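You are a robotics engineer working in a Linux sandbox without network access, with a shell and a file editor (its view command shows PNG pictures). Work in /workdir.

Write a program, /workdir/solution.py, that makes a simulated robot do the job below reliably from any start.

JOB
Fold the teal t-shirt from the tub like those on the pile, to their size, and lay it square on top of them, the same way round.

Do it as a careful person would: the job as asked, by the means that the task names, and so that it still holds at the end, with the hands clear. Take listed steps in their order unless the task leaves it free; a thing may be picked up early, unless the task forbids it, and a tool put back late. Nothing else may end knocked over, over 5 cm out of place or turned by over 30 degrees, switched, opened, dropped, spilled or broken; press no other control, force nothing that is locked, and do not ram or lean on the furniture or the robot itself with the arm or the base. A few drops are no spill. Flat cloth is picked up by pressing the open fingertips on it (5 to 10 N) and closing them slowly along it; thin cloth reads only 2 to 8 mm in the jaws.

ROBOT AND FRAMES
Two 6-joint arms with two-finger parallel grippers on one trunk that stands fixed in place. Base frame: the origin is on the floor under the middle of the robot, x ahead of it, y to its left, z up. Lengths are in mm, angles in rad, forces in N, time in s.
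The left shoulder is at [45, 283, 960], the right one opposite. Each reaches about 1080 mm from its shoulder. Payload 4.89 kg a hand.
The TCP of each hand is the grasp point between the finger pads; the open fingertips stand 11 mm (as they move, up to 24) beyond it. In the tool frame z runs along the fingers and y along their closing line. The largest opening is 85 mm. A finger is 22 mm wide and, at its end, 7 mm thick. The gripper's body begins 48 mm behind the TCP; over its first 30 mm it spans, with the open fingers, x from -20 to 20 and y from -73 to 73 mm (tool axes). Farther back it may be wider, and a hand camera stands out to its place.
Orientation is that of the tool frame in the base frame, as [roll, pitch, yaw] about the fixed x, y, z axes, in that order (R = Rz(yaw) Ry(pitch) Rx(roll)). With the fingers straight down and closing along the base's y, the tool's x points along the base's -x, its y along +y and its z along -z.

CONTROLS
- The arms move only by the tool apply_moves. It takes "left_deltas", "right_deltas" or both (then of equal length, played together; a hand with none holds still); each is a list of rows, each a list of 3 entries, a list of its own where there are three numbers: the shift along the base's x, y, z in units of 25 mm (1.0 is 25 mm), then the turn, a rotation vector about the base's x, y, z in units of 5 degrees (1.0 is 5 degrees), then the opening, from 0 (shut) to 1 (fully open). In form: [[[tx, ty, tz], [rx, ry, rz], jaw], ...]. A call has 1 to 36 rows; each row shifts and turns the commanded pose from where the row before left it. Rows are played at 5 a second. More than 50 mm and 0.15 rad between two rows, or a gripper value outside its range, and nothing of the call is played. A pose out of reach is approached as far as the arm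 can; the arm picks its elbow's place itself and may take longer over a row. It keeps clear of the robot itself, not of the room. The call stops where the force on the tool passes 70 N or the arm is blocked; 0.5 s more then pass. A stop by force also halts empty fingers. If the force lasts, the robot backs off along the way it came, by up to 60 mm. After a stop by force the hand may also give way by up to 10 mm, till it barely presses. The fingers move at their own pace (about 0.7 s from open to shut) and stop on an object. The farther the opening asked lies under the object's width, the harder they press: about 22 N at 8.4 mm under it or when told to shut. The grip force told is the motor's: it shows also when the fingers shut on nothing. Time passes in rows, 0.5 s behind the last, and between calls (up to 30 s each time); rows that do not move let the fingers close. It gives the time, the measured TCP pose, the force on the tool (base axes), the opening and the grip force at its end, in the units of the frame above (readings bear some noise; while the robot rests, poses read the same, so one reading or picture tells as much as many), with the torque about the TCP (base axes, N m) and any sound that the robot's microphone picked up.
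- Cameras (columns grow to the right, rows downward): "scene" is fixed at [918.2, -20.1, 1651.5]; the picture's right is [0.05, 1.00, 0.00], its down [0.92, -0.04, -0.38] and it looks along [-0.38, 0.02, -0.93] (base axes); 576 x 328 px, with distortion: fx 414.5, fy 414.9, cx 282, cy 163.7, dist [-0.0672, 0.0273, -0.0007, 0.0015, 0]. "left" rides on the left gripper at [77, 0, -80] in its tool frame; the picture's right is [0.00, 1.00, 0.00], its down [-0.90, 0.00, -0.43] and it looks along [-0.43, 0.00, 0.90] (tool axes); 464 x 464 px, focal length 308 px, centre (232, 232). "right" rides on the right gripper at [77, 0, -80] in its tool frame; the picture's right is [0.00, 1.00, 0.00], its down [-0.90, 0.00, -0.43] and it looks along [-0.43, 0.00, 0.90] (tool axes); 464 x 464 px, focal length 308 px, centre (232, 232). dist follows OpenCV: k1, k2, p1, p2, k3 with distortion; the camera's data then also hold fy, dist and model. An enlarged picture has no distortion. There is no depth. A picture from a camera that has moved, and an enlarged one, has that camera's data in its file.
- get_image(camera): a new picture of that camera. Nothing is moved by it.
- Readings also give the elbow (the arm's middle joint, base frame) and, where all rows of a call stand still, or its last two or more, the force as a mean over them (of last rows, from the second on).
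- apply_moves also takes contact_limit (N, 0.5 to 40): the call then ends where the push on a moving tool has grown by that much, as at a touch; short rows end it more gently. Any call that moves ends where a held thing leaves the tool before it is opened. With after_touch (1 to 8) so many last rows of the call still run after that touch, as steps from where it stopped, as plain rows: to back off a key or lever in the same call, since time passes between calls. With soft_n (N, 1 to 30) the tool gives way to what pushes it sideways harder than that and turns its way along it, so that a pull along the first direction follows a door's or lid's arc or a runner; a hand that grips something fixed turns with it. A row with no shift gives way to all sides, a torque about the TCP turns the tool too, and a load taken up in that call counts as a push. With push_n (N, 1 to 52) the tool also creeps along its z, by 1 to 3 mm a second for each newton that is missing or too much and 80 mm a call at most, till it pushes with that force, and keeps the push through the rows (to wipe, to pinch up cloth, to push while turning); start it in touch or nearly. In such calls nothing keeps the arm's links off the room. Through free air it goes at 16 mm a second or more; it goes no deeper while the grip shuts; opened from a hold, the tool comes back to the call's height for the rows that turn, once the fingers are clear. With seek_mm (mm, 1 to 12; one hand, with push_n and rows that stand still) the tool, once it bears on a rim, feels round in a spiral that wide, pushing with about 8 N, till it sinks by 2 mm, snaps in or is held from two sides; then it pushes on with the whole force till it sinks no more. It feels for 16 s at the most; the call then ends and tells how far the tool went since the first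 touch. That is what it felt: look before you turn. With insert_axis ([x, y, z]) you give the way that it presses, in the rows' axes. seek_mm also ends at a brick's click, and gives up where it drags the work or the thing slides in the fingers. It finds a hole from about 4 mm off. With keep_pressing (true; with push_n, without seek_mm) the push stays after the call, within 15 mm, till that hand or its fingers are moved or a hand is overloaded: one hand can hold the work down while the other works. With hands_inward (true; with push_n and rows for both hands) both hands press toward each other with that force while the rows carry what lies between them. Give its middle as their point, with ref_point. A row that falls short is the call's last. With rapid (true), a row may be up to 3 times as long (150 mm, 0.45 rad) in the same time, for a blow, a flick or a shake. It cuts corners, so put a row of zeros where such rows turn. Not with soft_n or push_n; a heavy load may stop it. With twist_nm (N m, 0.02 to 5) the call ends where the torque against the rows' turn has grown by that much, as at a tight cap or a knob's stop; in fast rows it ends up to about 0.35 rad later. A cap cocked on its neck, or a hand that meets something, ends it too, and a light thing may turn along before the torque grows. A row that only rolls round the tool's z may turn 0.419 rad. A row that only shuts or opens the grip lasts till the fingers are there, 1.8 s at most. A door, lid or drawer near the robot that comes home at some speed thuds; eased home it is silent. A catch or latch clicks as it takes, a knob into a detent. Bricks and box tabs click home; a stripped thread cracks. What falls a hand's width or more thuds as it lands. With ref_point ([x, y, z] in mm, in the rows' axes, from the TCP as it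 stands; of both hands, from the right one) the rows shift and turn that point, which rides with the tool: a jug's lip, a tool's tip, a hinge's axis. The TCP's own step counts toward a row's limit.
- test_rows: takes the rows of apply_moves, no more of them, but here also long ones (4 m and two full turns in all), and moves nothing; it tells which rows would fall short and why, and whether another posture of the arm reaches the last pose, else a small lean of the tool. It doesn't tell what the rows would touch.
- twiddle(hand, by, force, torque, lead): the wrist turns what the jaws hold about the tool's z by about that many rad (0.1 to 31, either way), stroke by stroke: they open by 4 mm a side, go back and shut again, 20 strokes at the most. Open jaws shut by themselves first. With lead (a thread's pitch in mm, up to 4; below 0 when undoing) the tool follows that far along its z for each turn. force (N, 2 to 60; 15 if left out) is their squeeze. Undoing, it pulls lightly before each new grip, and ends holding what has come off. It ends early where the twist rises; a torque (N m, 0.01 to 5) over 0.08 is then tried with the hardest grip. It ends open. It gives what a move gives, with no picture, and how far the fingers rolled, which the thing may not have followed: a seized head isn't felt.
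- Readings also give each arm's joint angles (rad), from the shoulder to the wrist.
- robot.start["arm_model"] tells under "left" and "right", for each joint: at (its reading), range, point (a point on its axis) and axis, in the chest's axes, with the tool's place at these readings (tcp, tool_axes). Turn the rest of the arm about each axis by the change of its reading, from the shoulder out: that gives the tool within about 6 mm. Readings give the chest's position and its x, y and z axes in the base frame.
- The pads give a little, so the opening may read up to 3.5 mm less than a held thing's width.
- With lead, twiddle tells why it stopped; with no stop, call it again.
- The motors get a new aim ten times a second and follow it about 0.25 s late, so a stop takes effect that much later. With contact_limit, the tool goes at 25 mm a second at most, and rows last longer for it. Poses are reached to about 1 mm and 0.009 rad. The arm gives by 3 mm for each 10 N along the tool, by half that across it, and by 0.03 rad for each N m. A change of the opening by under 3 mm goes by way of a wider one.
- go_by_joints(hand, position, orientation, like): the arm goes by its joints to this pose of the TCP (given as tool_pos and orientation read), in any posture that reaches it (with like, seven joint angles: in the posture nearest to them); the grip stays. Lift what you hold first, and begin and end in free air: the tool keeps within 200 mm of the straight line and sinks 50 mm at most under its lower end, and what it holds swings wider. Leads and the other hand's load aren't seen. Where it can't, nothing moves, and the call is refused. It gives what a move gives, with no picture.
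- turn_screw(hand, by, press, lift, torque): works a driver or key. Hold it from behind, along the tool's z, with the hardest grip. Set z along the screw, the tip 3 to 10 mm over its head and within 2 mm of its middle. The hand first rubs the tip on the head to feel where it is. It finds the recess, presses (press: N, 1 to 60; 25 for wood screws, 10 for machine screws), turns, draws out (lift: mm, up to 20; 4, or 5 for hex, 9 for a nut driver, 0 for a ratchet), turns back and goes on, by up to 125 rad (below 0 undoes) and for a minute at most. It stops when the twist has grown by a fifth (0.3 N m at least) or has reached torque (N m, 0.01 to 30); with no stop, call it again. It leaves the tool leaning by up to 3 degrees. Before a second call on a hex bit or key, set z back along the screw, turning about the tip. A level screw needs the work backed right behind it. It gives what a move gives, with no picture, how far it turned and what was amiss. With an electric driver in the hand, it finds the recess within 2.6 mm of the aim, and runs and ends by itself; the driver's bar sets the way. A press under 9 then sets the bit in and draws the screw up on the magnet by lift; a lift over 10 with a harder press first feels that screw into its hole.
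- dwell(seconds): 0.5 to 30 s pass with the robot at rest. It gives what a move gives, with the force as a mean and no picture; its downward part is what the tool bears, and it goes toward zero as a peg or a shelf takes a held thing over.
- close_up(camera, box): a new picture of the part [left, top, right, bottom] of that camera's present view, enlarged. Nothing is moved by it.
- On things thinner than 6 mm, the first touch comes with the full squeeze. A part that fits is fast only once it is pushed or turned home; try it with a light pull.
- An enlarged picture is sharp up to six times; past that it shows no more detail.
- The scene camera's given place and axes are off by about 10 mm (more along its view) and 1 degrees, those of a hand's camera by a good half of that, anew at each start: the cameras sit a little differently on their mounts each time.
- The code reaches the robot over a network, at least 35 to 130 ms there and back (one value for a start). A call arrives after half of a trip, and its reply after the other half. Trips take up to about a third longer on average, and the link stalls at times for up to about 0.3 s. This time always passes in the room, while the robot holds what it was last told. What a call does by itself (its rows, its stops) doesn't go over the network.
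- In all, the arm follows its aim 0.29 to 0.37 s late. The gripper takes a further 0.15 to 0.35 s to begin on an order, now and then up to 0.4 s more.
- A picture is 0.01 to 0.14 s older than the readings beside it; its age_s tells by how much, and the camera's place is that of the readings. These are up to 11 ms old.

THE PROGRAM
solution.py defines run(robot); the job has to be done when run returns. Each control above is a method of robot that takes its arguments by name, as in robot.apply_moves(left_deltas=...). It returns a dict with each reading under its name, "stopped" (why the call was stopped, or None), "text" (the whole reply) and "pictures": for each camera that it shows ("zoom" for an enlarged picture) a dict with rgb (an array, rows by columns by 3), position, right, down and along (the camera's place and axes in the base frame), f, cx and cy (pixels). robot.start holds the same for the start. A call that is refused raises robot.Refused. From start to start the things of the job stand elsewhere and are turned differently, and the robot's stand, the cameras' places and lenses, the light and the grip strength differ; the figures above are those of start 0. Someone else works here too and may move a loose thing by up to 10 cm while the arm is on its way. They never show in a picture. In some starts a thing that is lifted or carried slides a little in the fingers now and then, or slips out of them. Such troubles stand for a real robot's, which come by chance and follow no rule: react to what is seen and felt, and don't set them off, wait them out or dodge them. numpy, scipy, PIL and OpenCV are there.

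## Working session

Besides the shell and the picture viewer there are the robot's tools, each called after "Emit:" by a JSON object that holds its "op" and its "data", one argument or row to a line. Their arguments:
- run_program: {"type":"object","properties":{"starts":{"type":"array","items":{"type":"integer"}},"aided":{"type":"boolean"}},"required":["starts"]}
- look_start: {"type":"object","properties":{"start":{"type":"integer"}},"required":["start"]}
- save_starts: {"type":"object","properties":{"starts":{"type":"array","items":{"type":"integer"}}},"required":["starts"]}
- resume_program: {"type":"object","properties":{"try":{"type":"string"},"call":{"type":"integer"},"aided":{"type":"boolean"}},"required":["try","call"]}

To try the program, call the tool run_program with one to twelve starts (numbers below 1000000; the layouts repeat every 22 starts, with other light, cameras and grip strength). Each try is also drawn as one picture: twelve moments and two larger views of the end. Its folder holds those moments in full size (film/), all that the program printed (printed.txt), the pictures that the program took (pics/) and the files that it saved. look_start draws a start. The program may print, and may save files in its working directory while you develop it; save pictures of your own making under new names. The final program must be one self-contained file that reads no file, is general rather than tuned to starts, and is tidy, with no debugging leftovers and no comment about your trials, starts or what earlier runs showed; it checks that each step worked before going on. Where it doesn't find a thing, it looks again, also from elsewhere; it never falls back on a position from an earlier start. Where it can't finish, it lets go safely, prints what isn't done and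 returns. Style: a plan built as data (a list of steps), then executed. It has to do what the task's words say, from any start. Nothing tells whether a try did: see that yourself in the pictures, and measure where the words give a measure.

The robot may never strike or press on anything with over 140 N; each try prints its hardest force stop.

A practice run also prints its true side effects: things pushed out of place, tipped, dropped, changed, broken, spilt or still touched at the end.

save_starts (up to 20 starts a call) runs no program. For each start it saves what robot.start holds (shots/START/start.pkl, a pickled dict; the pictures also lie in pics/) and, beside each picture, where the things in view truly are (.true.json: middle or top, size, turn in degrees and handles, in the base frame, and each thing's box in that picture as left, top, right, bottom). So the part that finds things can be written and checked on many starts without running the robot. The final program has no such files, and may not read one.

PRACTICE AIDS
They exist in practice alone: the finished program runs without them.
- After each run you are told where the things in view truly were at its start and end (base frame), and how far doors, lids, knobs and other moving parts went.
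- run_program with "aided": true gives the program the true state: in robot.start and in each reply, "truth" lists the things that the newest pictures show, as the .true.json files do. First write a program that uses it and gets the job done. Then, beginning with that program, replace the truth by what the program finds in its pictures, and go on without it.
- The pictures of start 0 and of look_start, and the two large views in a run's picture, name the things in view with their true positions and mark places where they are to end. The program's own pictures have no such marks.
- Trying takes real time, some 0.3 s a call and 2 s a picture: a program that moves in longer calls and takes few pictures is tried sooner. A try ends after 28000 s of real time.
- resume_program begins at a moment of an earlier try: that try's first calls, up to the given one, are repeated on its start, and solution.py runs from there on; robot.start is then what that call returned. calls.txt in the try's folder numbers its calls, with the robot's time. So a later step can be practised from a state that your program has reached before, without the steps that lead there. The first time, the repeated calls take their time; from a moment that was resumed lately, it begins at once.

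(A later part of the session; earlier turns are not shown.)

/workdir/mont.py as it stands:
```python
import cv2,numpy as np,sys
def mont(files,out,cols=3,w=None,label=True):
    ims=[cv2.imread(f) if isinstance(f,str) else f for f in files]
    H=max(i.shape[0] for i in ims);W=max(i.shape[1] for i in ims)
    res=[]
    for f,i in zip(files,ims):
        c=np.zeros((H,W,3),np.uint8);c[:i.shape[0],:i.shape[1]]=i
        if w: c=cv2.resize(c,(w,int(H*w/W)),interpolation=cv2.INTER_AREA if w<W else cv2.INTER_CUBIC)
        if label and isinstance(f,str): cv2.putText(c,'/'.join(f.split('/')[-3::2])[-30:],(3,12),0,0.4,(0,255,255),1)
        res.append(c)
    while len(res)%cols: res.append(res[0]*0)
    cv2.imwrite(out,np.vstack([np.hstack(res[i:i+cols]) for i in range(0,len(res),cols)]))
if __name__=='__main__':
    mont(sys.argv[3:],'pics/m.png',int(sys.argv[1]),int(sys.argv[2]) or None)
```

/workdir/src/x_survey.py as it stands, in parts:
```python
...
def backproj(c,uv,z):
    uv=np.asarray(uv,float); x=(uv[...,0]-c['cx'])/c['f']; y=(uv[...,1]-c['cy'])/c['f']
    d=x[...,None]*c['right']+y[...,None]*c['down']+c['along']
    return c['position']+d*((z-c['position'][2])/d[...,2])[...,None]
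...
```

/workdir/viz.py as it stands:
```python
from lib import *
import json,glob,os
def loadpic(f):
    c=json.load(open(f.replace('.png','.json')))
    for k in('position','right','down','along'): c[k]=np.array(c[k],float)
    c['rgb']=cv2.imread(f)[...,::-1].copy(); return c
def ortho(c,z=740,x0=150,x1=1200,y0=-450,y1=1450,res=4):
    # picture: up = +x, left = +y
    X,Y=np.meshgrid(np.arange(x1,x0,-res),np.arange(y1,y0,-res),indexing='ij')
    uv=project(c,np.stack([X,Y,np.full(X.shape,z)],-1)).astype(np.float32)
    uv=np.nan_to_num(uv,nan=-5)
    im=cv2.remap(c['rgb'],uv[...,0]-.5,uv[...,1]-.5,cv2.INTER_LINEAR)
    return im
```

```bash
cd /workdir; for k in 0 1 3 5 7 8 9 12 13 19 20 21; do echo "== $k"; grep -v '^#' runs/011_start$k/log.txt | grep -v -e mounts -e picks -e '^ ' -e 'dtype' | cut -c1-130 | tr '\n' '|'; echo; done; python3 mont.py 6 300 $(for k in 1 3 5 9 12 13; do ls runs/011_start$k/pics/*_left.png | tail -6; done)
```

```text
== 0
0|span 461.07341064086535 505.1977426201091|area 102640|span 454.4341972098539|BODY score 0.95 W 304 L 460 way -79 area 126336 print False sleeves [2192, 0]|Traceback (most recent call last):|<run_path>.Trouble: the right hand cannot reach the cloth||
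== 1
1|span 464.67042083610187 506.045374995629|area 105756|span 377.9448535758799|BODY score 1.0 W 321 L 430 way 92 area 144248 print False sleeves [912, 4896]|way -1 span 329.5191178501073|BODY score 1.0 W 328 L 435 way -6 area 146536 print False sleeves [432, 3200]|corner [  14.46852636 -154.24523575]|corner [ 59.29344763 152.86478564]|strip 405.30309628439477 224.76448039491308|packet 215.98729416114307 242.82227073180454|yaws -114.91192655994712 116.48766940658732|final 248.51486311250932 214.6656229310609 [-11.88660835 -95.53973621] 13.410456440281369|
== 3
3|span 507.1724953110135 504.4248374666571|area 89804|span 421.7684039714587|BODY score 1.0 W 309 L 455 way -89 area 142864 print False sleeves [5024, 0]|way 1 span 225.34632680266319|BODY score 0.89 W 268 L 434 way 173 area 128824 print False sleeves [3712, 3776]|corner [  36.88075595 -113.26402837]|corner [ -5.18802098 107.4008425 ]|strip 438.3104289784377 196.12794668753605|packet 219.33331464827992 202.10847677905332|yaws 85.52024423586948 108.72201826477709|final 252.0877463108123 155.00516156400002 [-28.4984904  -27.62541243] 34.437125540610346|
== 5
5|span 454.4317880606505 507.0174610038839|area 59608|span 299.7070712644035|BODY score 0.9 W 291 L 448 way 177 area 127904 print True sleeves [2560, 4480]|way -1 span 212.36195204820004|BODY score 0.94 W 288 L 426 way 161 area 112900 print False sleeves [0, 1280]|corner [  9.26401583 -93.23397854]|corner [ 60.58417004 123.84201329]|strip 404.4878579382122 264.4105644344642|packet 200.49322570594333 282.8219936819744|yaws 55.66834096155111 77.65289143076325|final 154.5385829390645 242.82524064454194 [ -1.04615425 -41.12166812] -24.498032340938018|
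== 7
7|span 429.56774785823944 496.51472122958154|area 117164|span 388.3665257653358|BODY score 0.87 W 273 L 415 way 104 area 136104 print False sleeves [6976, 13696]|Traceback (most recent call last):|<run_path>.Trouble: the left hand has no cloth||
== 8
8|Traceback (most recent call last):|<run_path>.Trouble: the right hand has no cloth||
== 9
9|span 529.8696915280208 509.16746216596516|area 103880|span 505.86708256266445|BODY score 0.97 W 345 L 360 way -2 area 129528 print False sleeves [2864, 3856]|way -1 span 305.93613002361684|BODY score 0.97 W 344 L 462 way -5 area 162500 print True sleeves [2272, 1024]|way 1 span 329.1058632086861|BODY score 0.98 W 339 L 454 way 173 area 158128 print False sleeves [3376, 3120]|corner [  65.77231817 -139.70932028]|corner [ 49.13410637 152.61421914]|strip 463.42929950692695 202.44165742086358|packet 229.36629473678312 203.63902714089505|yaws 78.47178745043948 96.07842977383814|final 233.28447004114616 151.3403616513981 [-41.22696613 -20.58493571] 44.163453686148955|
== 12
12|span 472.06508025906766 505.1445362861202|area 125052|span 365.34851854471293|BODY score 1.0 W 324 L 452 way 95 area 155068 print False sleeves [2976, 7280]|way -1 span 300.26054788510334|BODY score 0.96 W 286 L 450 way 0 area 134484 print False sleeves [2480, 656]|corner [   1.7677293  -149.25914701]|corner [ 28.20311042 136.70449838]|strip 441.2668591212998 248.43298246651864|packet 233.9874232204366 232.25805042850436|yaws -97.75921591928469 75.95883662686273|final 223.93466776471698 205.92741261521107 [-29.15046822  -1.24772343] 35.83983487094365|
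== 13
13|span 487.3509720930082 506.2751416335374|area 120844|span 504.8130216030837|BODY score 0.95 W 349 L 363 way -7 area 135056 print False sleeves [4560, 4080]|way -1 span 314.8712731848939|BODY score 0.96 W 349 L 458 way -5 area 163600 print True sleeves [1200, 2192]|way 1 span 311.82895660594903|BODY score 1.0 W 333 L 449 way 173 area 152020 print False sleeves [5168, 1408]|corner [  65.8718519  -128.97914616]|corner [  0.23799392 117.09419564]|strip 452.22283602719375 199.39499544112766|packet 219.94499270049548 209.96104068343476|yaws 86.3220413695293 104.14831115379343|final 209.7634552442217 189.18930644679602 [-10.46481363  -6.17826571] 10.2560245582233|
== 19
19|span 512.9138914086847 507.04400337355105|area 49424|span 300.7748003353843|BODY score 0.95 W 287 L 457 way 9 area 140408 print True sleeves [3280, 4736]|way 1 span 289.5871813704635|BODY score 1.0 W 313 L 446 way 171 area 149092 print False sleeves [1568, 6992]|corner [  52.18297422 -149.94958503]|corner [ 69.5233915  138.11260811]|strip 431.4728300416121 190.60751512275345|packet 217.03902862290556 209.2808981209217|yaws 74.97755660984473 75.07713749330844|final 200.10714373232457 198.94702229872124 [ 8.85671513 12.81911191] -4.631309266175299|
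== 20
20|span 370.92050361229695 468.9389743087955|area 71752|span 382.32685401687695|BODY score 0.94 W 293 L 363 way -113 area 107372 print True sleeves [4496, 4256]|way -1 span 233.0908151577688|BODY score 0.88 W 269 L 458 way -3 area 120600 print False sleeves [1280, 0]|corner [  29.35960894 -134.95730279]|corner [ 32.15958263 115.6107502 ]|strip 455.9574789266694 230.02842697238736|packet 311.94334824624286 230.28139778429005|yaws -89.75935311107334 99.86570560846263|final 235.75035693185828 183.4769171488417 [-37.592734    11.52269119] 21.789315853026793|
== 21
21|span 448.73048704094083 505.21607188580447|area 120024|Traceback (most recent call last):|<run_path>.Trouble: the left hand has no cloth||
```

View /workdir/pics/m.png

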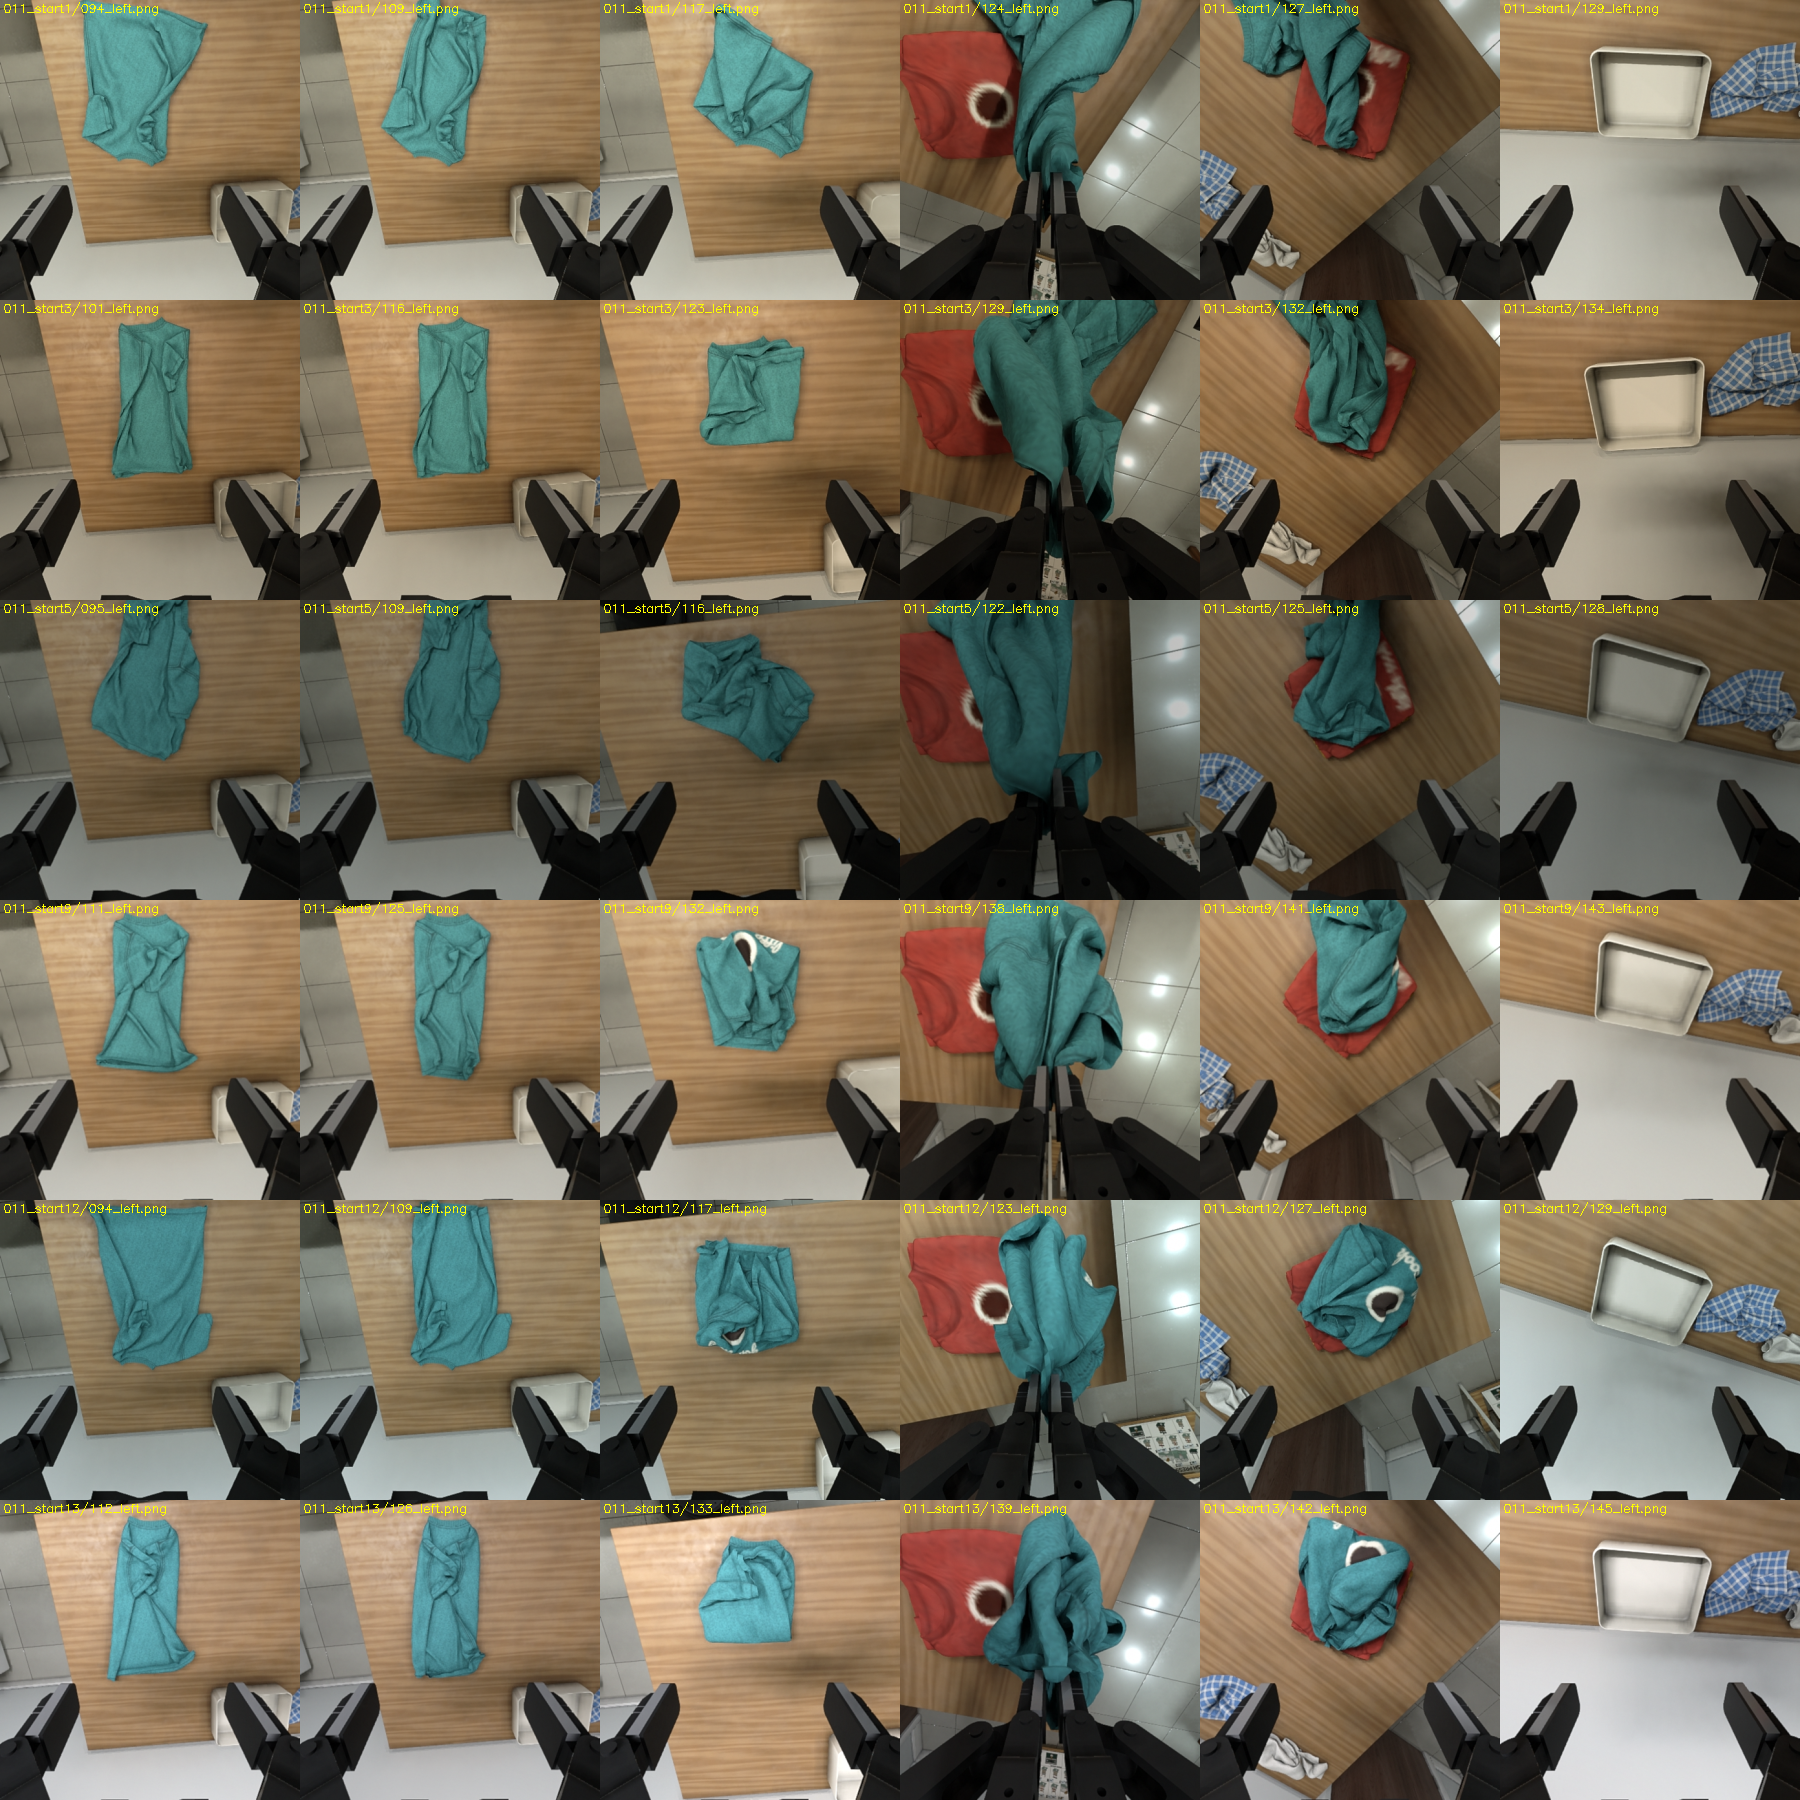

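```bash
cd /workdir; cat > sheet.py <<'E'
"""rows of top-down charts: python3 sheet.py RUN first count starts..."""
import sys,glob,pickle,numpy as np,cv2
from viz import loadpic,ortho
from mont import mont
def top(f,res=2.6,half=390,mid=None,z=744):
    c=loadpic(f)
    if mid is None:
        import lib; mid=lib.backproj(c,np.array([232,153.]),z)
    im=ortho(c,z,mid[0]-half,mid[0]+half-.01,mid[1]-half,mid[1]+half-.01,res)[...,::-1].copy()
    cv2.putText(im,f.split('_start')[1].replace('/pics','')[:-4],(3,12),0,.45,(0,255,255),1); return im
if __name__=='__main__':
    run,a,n=sys.argv[1],int(sys.argv[2]),int(sys.argv[3]); ims=[]
    for k in sys.argv[4:]:
        F=[f for f in sorted(glob.glob(f'runs/{run}_start{k}/pics/*.png')) if '000_' not in f and 'scene' not in f and 'zoom' not in f][a:][:n]
        r=[top(f) for f in F]; ims+=r+[np.zeros((300,300,3),np.uint8)]*(n-len(r))
    mont(ims,'pics/m.png',n)
E
python3 sheet.py 011 10 6 0 1 3 5 7 8; cp pics/m.png pics/m1.png; python3 sheet.py 011 10 6 9 12 13 19 20 21
```

```text
(no output)
```

View /workdir/pics/m1.png

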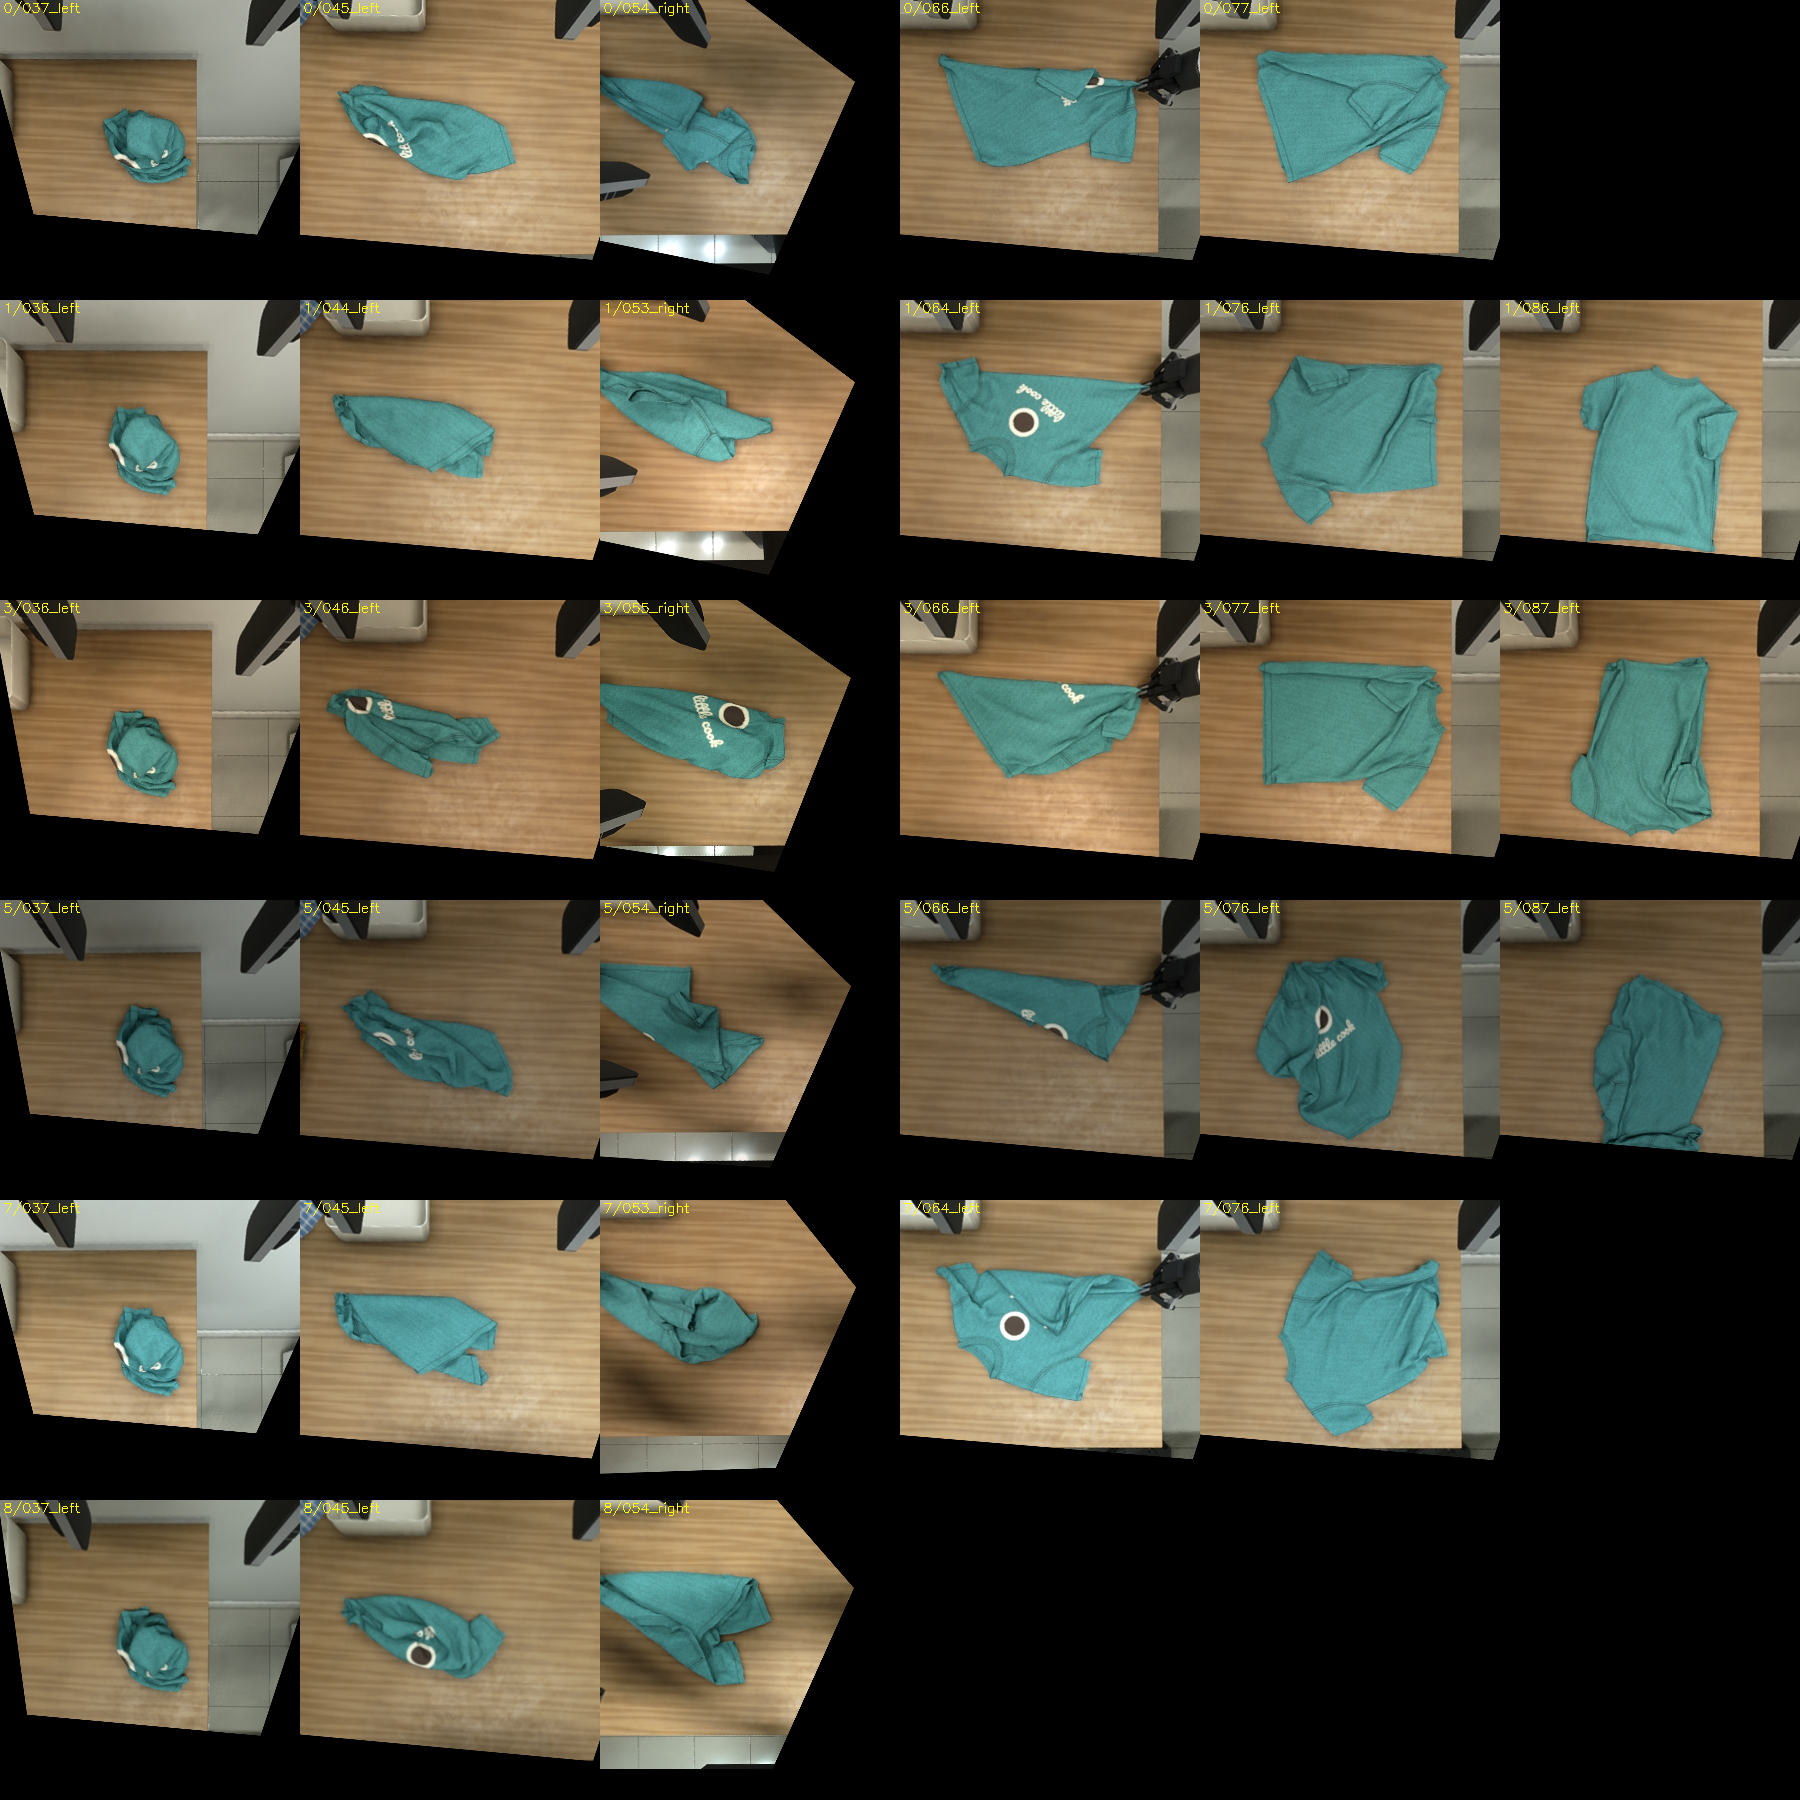

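View /workdir/pics/m.png

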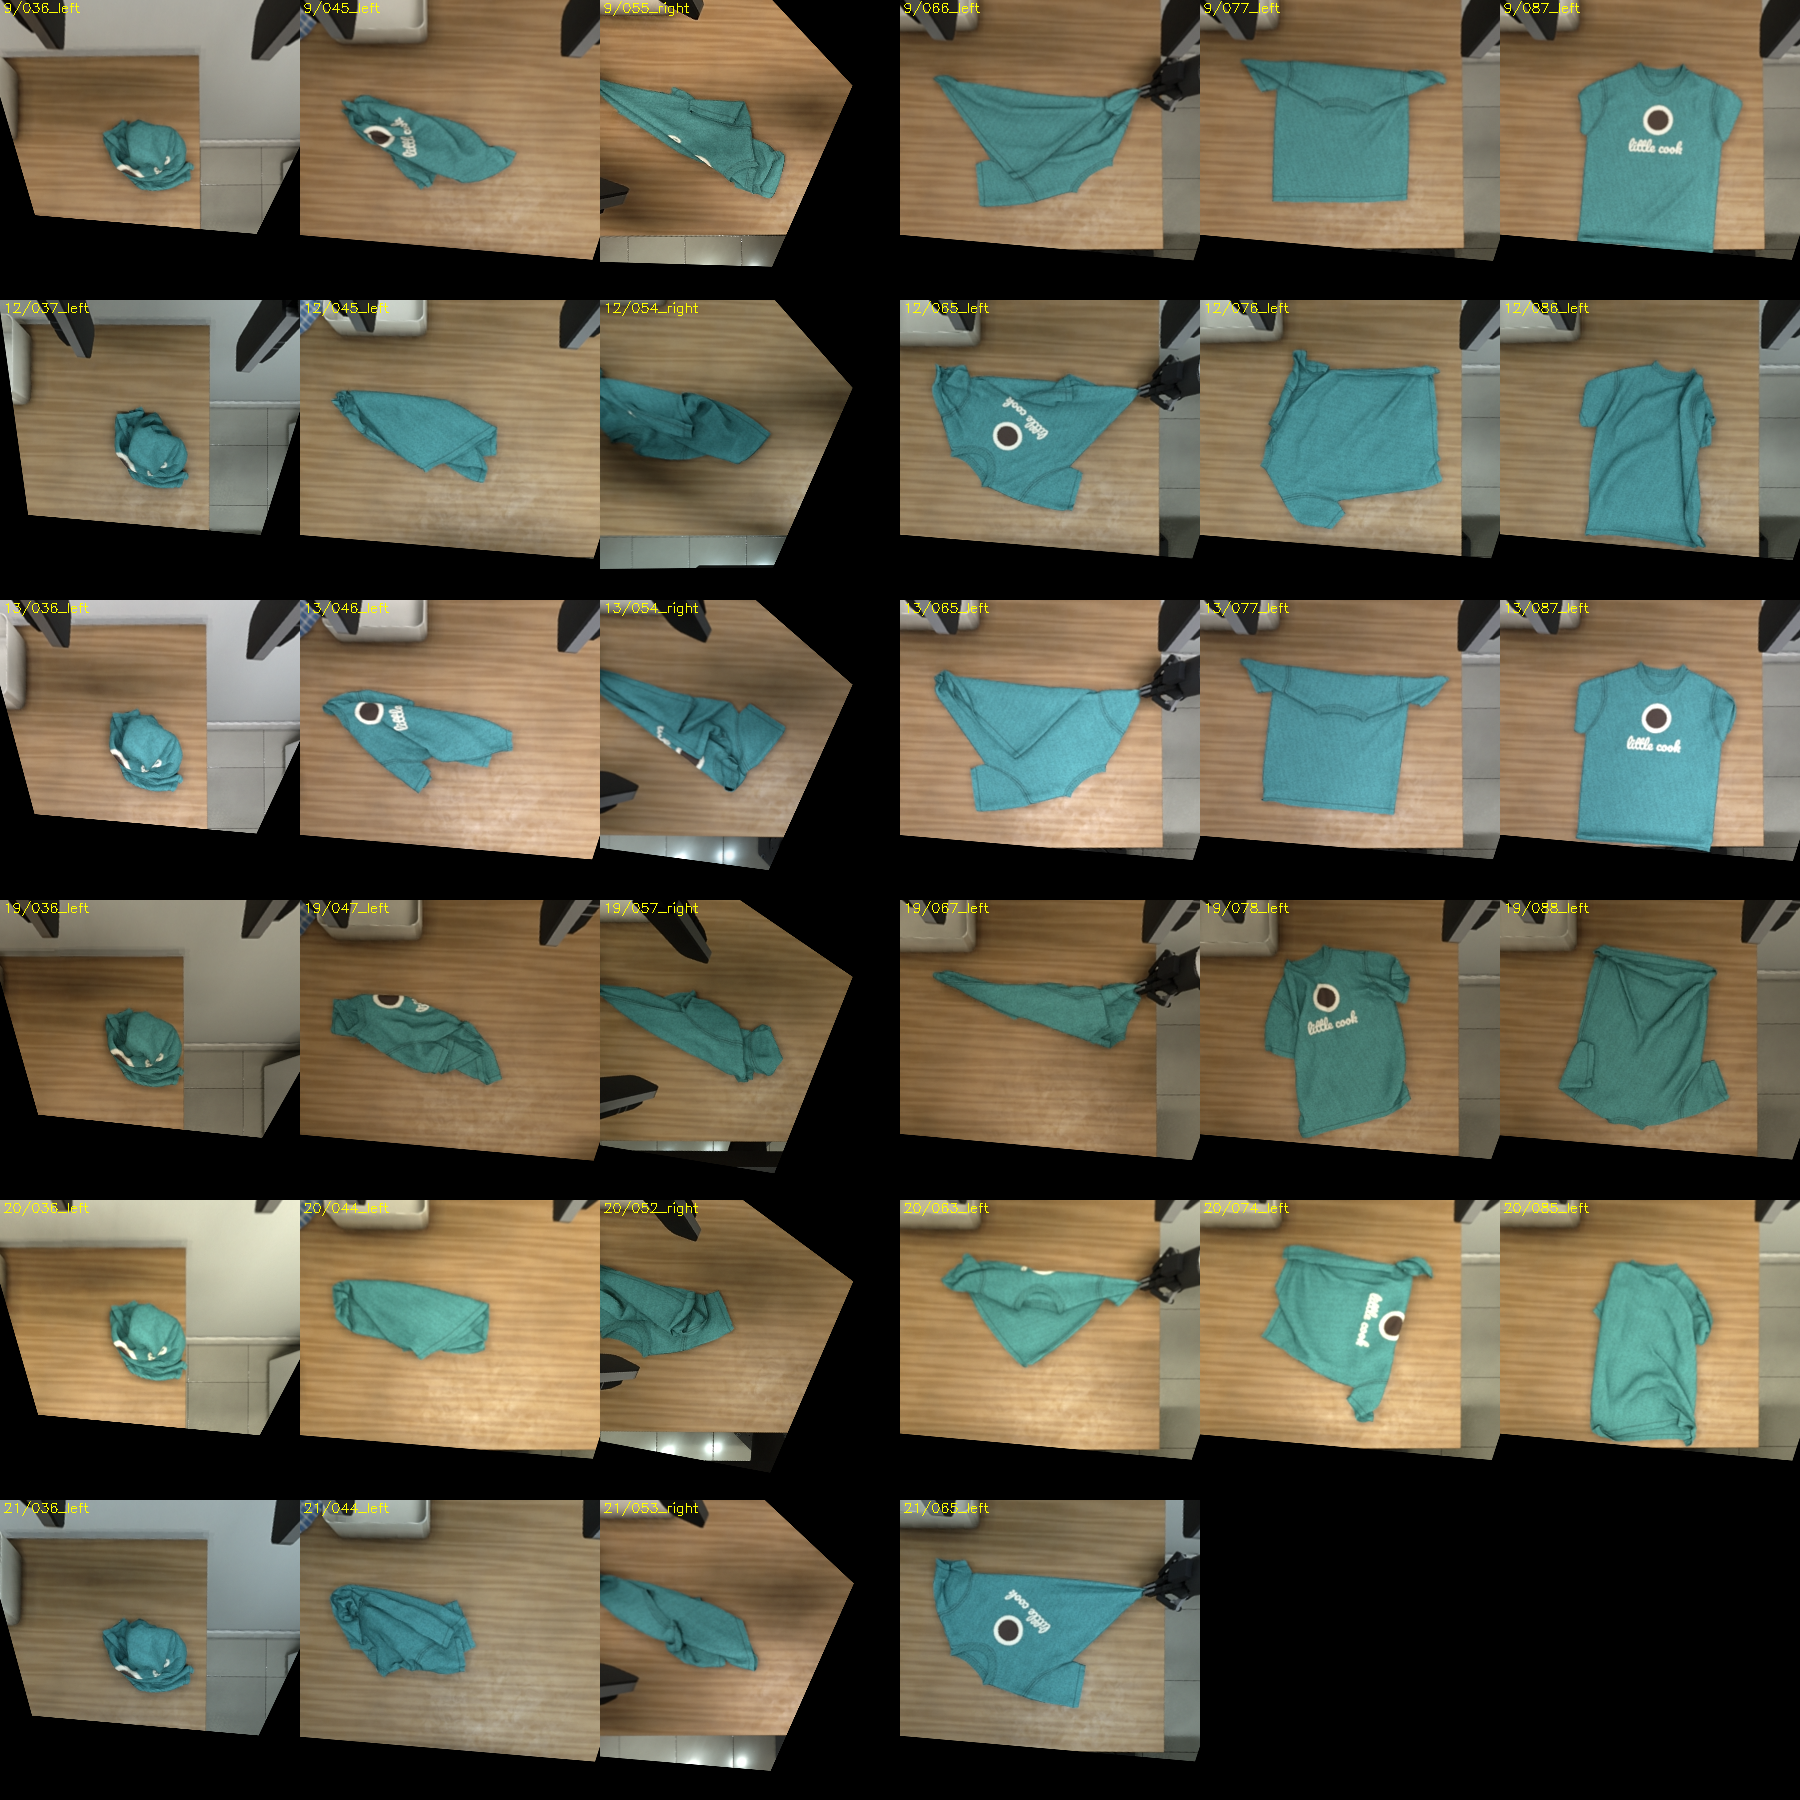

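```bash
cd /workdir; python3 - <<'E'
from sheet import *
ims=[]
for k in (9,13,19):
    F=sorted(glob.glob(f'runs/011_start{k}/pics/*_left.png'))
    for f,z in zip([F[-7],F[-6],F[-5],F[-4],F[-2]],[744,744,744,750,785]): ims.append(top(f,1.5,285,z=z))
mont(ims,'pics/m.png',5)
E
grep -A60 'BODY.*W 339' runs/011_start9/log.txt | cut -c1-200 | head -48
```

```text
BODY score 0.98 W 339 L 454 way 173 area 158128 print False sleeves [3376, 3120]
#75 t=186.3 real=1948 n=8 l=[539,554,816] F=[0,0,1] w=42.7  ([[825,494,758],[807,154,760],[436,152,758],[496,567,741],[384,354,742]],772,0.87)
#76 t=187.6 real=1952 n=3 l=[538,554,774] F=[0,0,0] w=42.7  ([[825,494,758],[807,154,760],[436,152,758],[496,567,741],[384,354,742]],772,0.87)
#77 t=196.4 real=2020 n=7 push_n l=[538,555,766] F=[0,-1,5] w=4.5  ([[825,494,758],[807,154,760],[436,152,758],[507,577,741],[387,357,742]],769,0.87)
#78 t=199.1 real=2044 n=10 l=[512,344,772] F=[0,0,0] w=4.5  ([[783,475,754],[807,155,760],[436,152,758],[477,370,767],[386,356,742]],777,0.71)
#79 t=201.2 real=2060 n=5 l=[512,344,843] F=[-1,1,0] w=30.5  ([[784,475,754],[807,155,760],[436,152,758],[476,331,763],[386,355,742]],774,0.71)
#80 t=202.8 real=2067 n=5 l=[463,145,816] F=[0,0,1] w=42.1  ([[784,475,754],[807,155,760],[436,152,758],[476,331,763],[386,355,742]],774,0.71)
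#81 t=204.1 real=2073 n=3 l=[464,146,774] F=[-1,1,0] w=42.6  ([[784,475,754],[807,155,760],[436,152,758],[476,331,763],[386,355,742]],774,0.71)
#82 t=207.7 real=2113 n=7 push_n l=[464,146,768] F=[0,1,6] w=4.4  ([[784,475,754],[807,155,760],[437,154,759],[476,327,763],[388,348,742]],774,0.71)
#83 t=210.4 real=2145 n=10 l=[489,365,776] F=[1,-1,1] w=4.1  ([[786,474,755],[777,167,765],[461,368,765],[475,330,753],[386,350,742]],774,0.54)
#84 t=212.7 real=2171 n=5 l=[489,365,847] F=[0,0,1] w=29.9  ([[787,474,755],[777,164,764],[466,374,765],[473,327,753],[386,350,742]],774,0.55)
#85 t=214.7 real=2174 n=7 l=[617,338,1272] F=[0,0,0] w=84.9  ([[787,474,755],[777,164,764],[466,374,765],[473,327,753],[386,350,742]],774,0.55)
#86 pic left
corner [  65.77231817 -139.70932028]
#87 t=217.1 real=2179 n=8 l=[787,459,816] F=[0,0,0] w=34.4  ([[787,474,755],[777,164,764],[466,374,765],[473,327,753],[386,350,742]],774,0.55)
#88 t=218.3 real=2186 n=3 l=[790,458,774] F=[0,-1,0] w=34.4  ([[788,474,743],[777,164,764],[466,374,765],[473,327,753],[386,350,742]],774,0.55)
#89 t=221.6 real=2223 n=7 push_n l=[790,458,766] F=[-1,0,7] w=3.3  ([[789,459,741],[777,164,763],[467,374,765],[475,327,753],[386,350,742]],774,0.55)
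#90 t=223.6 real=2244 n=6 l=[778,378,770] F=[0,0,2] w=3.3  ([[778,390,748],[777,164,763],[467,374,765],[475,327,753],[386,350,742]],774,0.53)
#91 t=225.8 real=2261 n=5 l=[778,377,841] F=[0,0,-1] w=29.9  ([[790,395,768],[781,170,760],[467,374,765],[475,327,753],[386,350,742]],779,0.55)
corner [ 49.13410637 152.61421914]
#92 t=227.5 real=2266 n=5 l=[770,166,815] F=[0,0,0] w=34.0  ([[790,395,768],[781,170,760],[467,374,765],[475,327,753],[386,350,742]],779,0.55)
#93 t=228.8 real=2271 n=3 l=[770,167,775] F=[0,1,0] w=34.0  ([[790,394,768],[782,171,761],[467,374,765],[475,327,753],[386,350,742]],779,0.55)
#94 t=232.6 real=2306 n=7 push_n l=[770,167,766] F=[0,0,6] w=3.6  ([[792,388,768],[782,166,763],[469,374,765],[476,327,753],[386,350,742]],779,0.56)
#95 t=234.7 real=2328 n=7 l=[782,273,770] F=[0,0,-1] w=3.6  ([[792,389,768],[794,271,766],[469,375,764],[476,327,753],[386,350,742]],779,0.52)
#96 t=236.9 real=2349 n=5 l=[781,272,840] F=[0,0,0] w=29.6  ([[791,390,768],[793,295,750],[469,374,765],[476,327,753],[386,350,742]],779,0.51)
#97 t=239.0 real=2351 n=7 l=[617,338,1270] F=[0,0,0] w=85.2  ([[791,390,768],[793,295,750],[469,374,765],[476,327,753],[386,350,742]],779,0.51)
#98 pic left
strip 463.42929950692695 202.44165742086358
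#99 t=241.5 real=2355 n=9 l=[413,369,818] F=[0,0,1] w=43.3  ([[791,390,768],[793,295,750],[469,374,765],[476,327,753],[386,350,742]],779,0.51)
#100 t=242.8 real=2357 n=3 l=[413,370,774] F=[1,0,0] w=43.3  ([[791,390,768],[793,295,750],[469,374,765],[476,327,753],[386,350,742]],779,0.51)
#101 t=251.5 real=2431 n=7 push_n l=[414,370,766] F=[1,0,6] w=2.1  ([[790,392,768],[793,295,750],[465,375,764],[471,328,753],[396,353,742]],779,0.51)
#102 t=255.7 real=2467 n=18 l=[832,299,779] F=[0,0,0] w=2.1  ([[790,393,768],[792,294,745],[698,350,745],[705,293,761],[805,296,760]],804,0.27)
#103 t=258.8 real=2480 n=10 l=[763,313,1132] F=[0,-1,0] w=85.2  ([[790,393,768],[790,295,747],[698,350,745],[704,293,762],[800,298,764]],802,0.28)
#104 pic left
packet 229.36629473678312 203.63902714089505
#105 t=261.4 real=2483 n=9 l=[826,300,816] F=[0,1,-1] w=47.3  ([[790,393,768],[790,295,747],[698,350,745],[704,293,762],[800,298,764]],802,0.28)
#106 t=262.6 real=2488 n=3 l=[827,300,774] F=[0,0,1] w=47.3  ([[790,393,768],[790,295,745],[698,350,745],[704,293,762],[800,299,751]],801,0.28)
#107 t=270.9 real=2548 n=7 push_n l=[827,300,769] F=[-1,0,7] w=3.9  ([[802,388,768],[802,292,744],[708,349,744],[714,291,761],[821,295,744]],801,0.27)
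yaws 78.47178745043948 96.07842977383814
#108 t=276.8 real=2592 n=26 l=[434,1005,1040] F=[1,0,-1] w=3.3  ([[430,923,898],[484,958,859],[480,975,878],[418,970,880],[420,1000,1003]],1026,0.16)
#109 pic left
#110 t=280.1 real=2621 n=13 l=[646,1027,812] F=[-2,0,4] w=3.6  ([[548,940,801],[527,957,803],[543,985,802],[525,992,837],[628,1022,788]],867,0.2)
#111 t=282.6 real=2638 n=7 l=[560,1020,1111] F=[0,-1,1] w=85.3  ([[544,936,804],[524,957,804],[539,984,806],[512,992,836],[609,1020,799]],861,0.2)
#112 pic left
final 233.28447004114616 151.3403616513981 [-41.22696613 -20.58493571] 44.163453686148955
#113 t=284.9 real=2641 n=8 l=[886,618,1176] F=[1,0,0] w=85.3  ([[544,936,804],[524,957,804],[539,984,806],[512,992,836],[609,1020,799]],861,0.2)
#114 pic left
#115 t=287.3 real=2644 n=8 l=[900,651,849] F=[0,0,1] w=47.2  ([[544,936,804],[524,957,804],[539,984,806],[512,992,836],[609,1020,799]],861,0.2)
```

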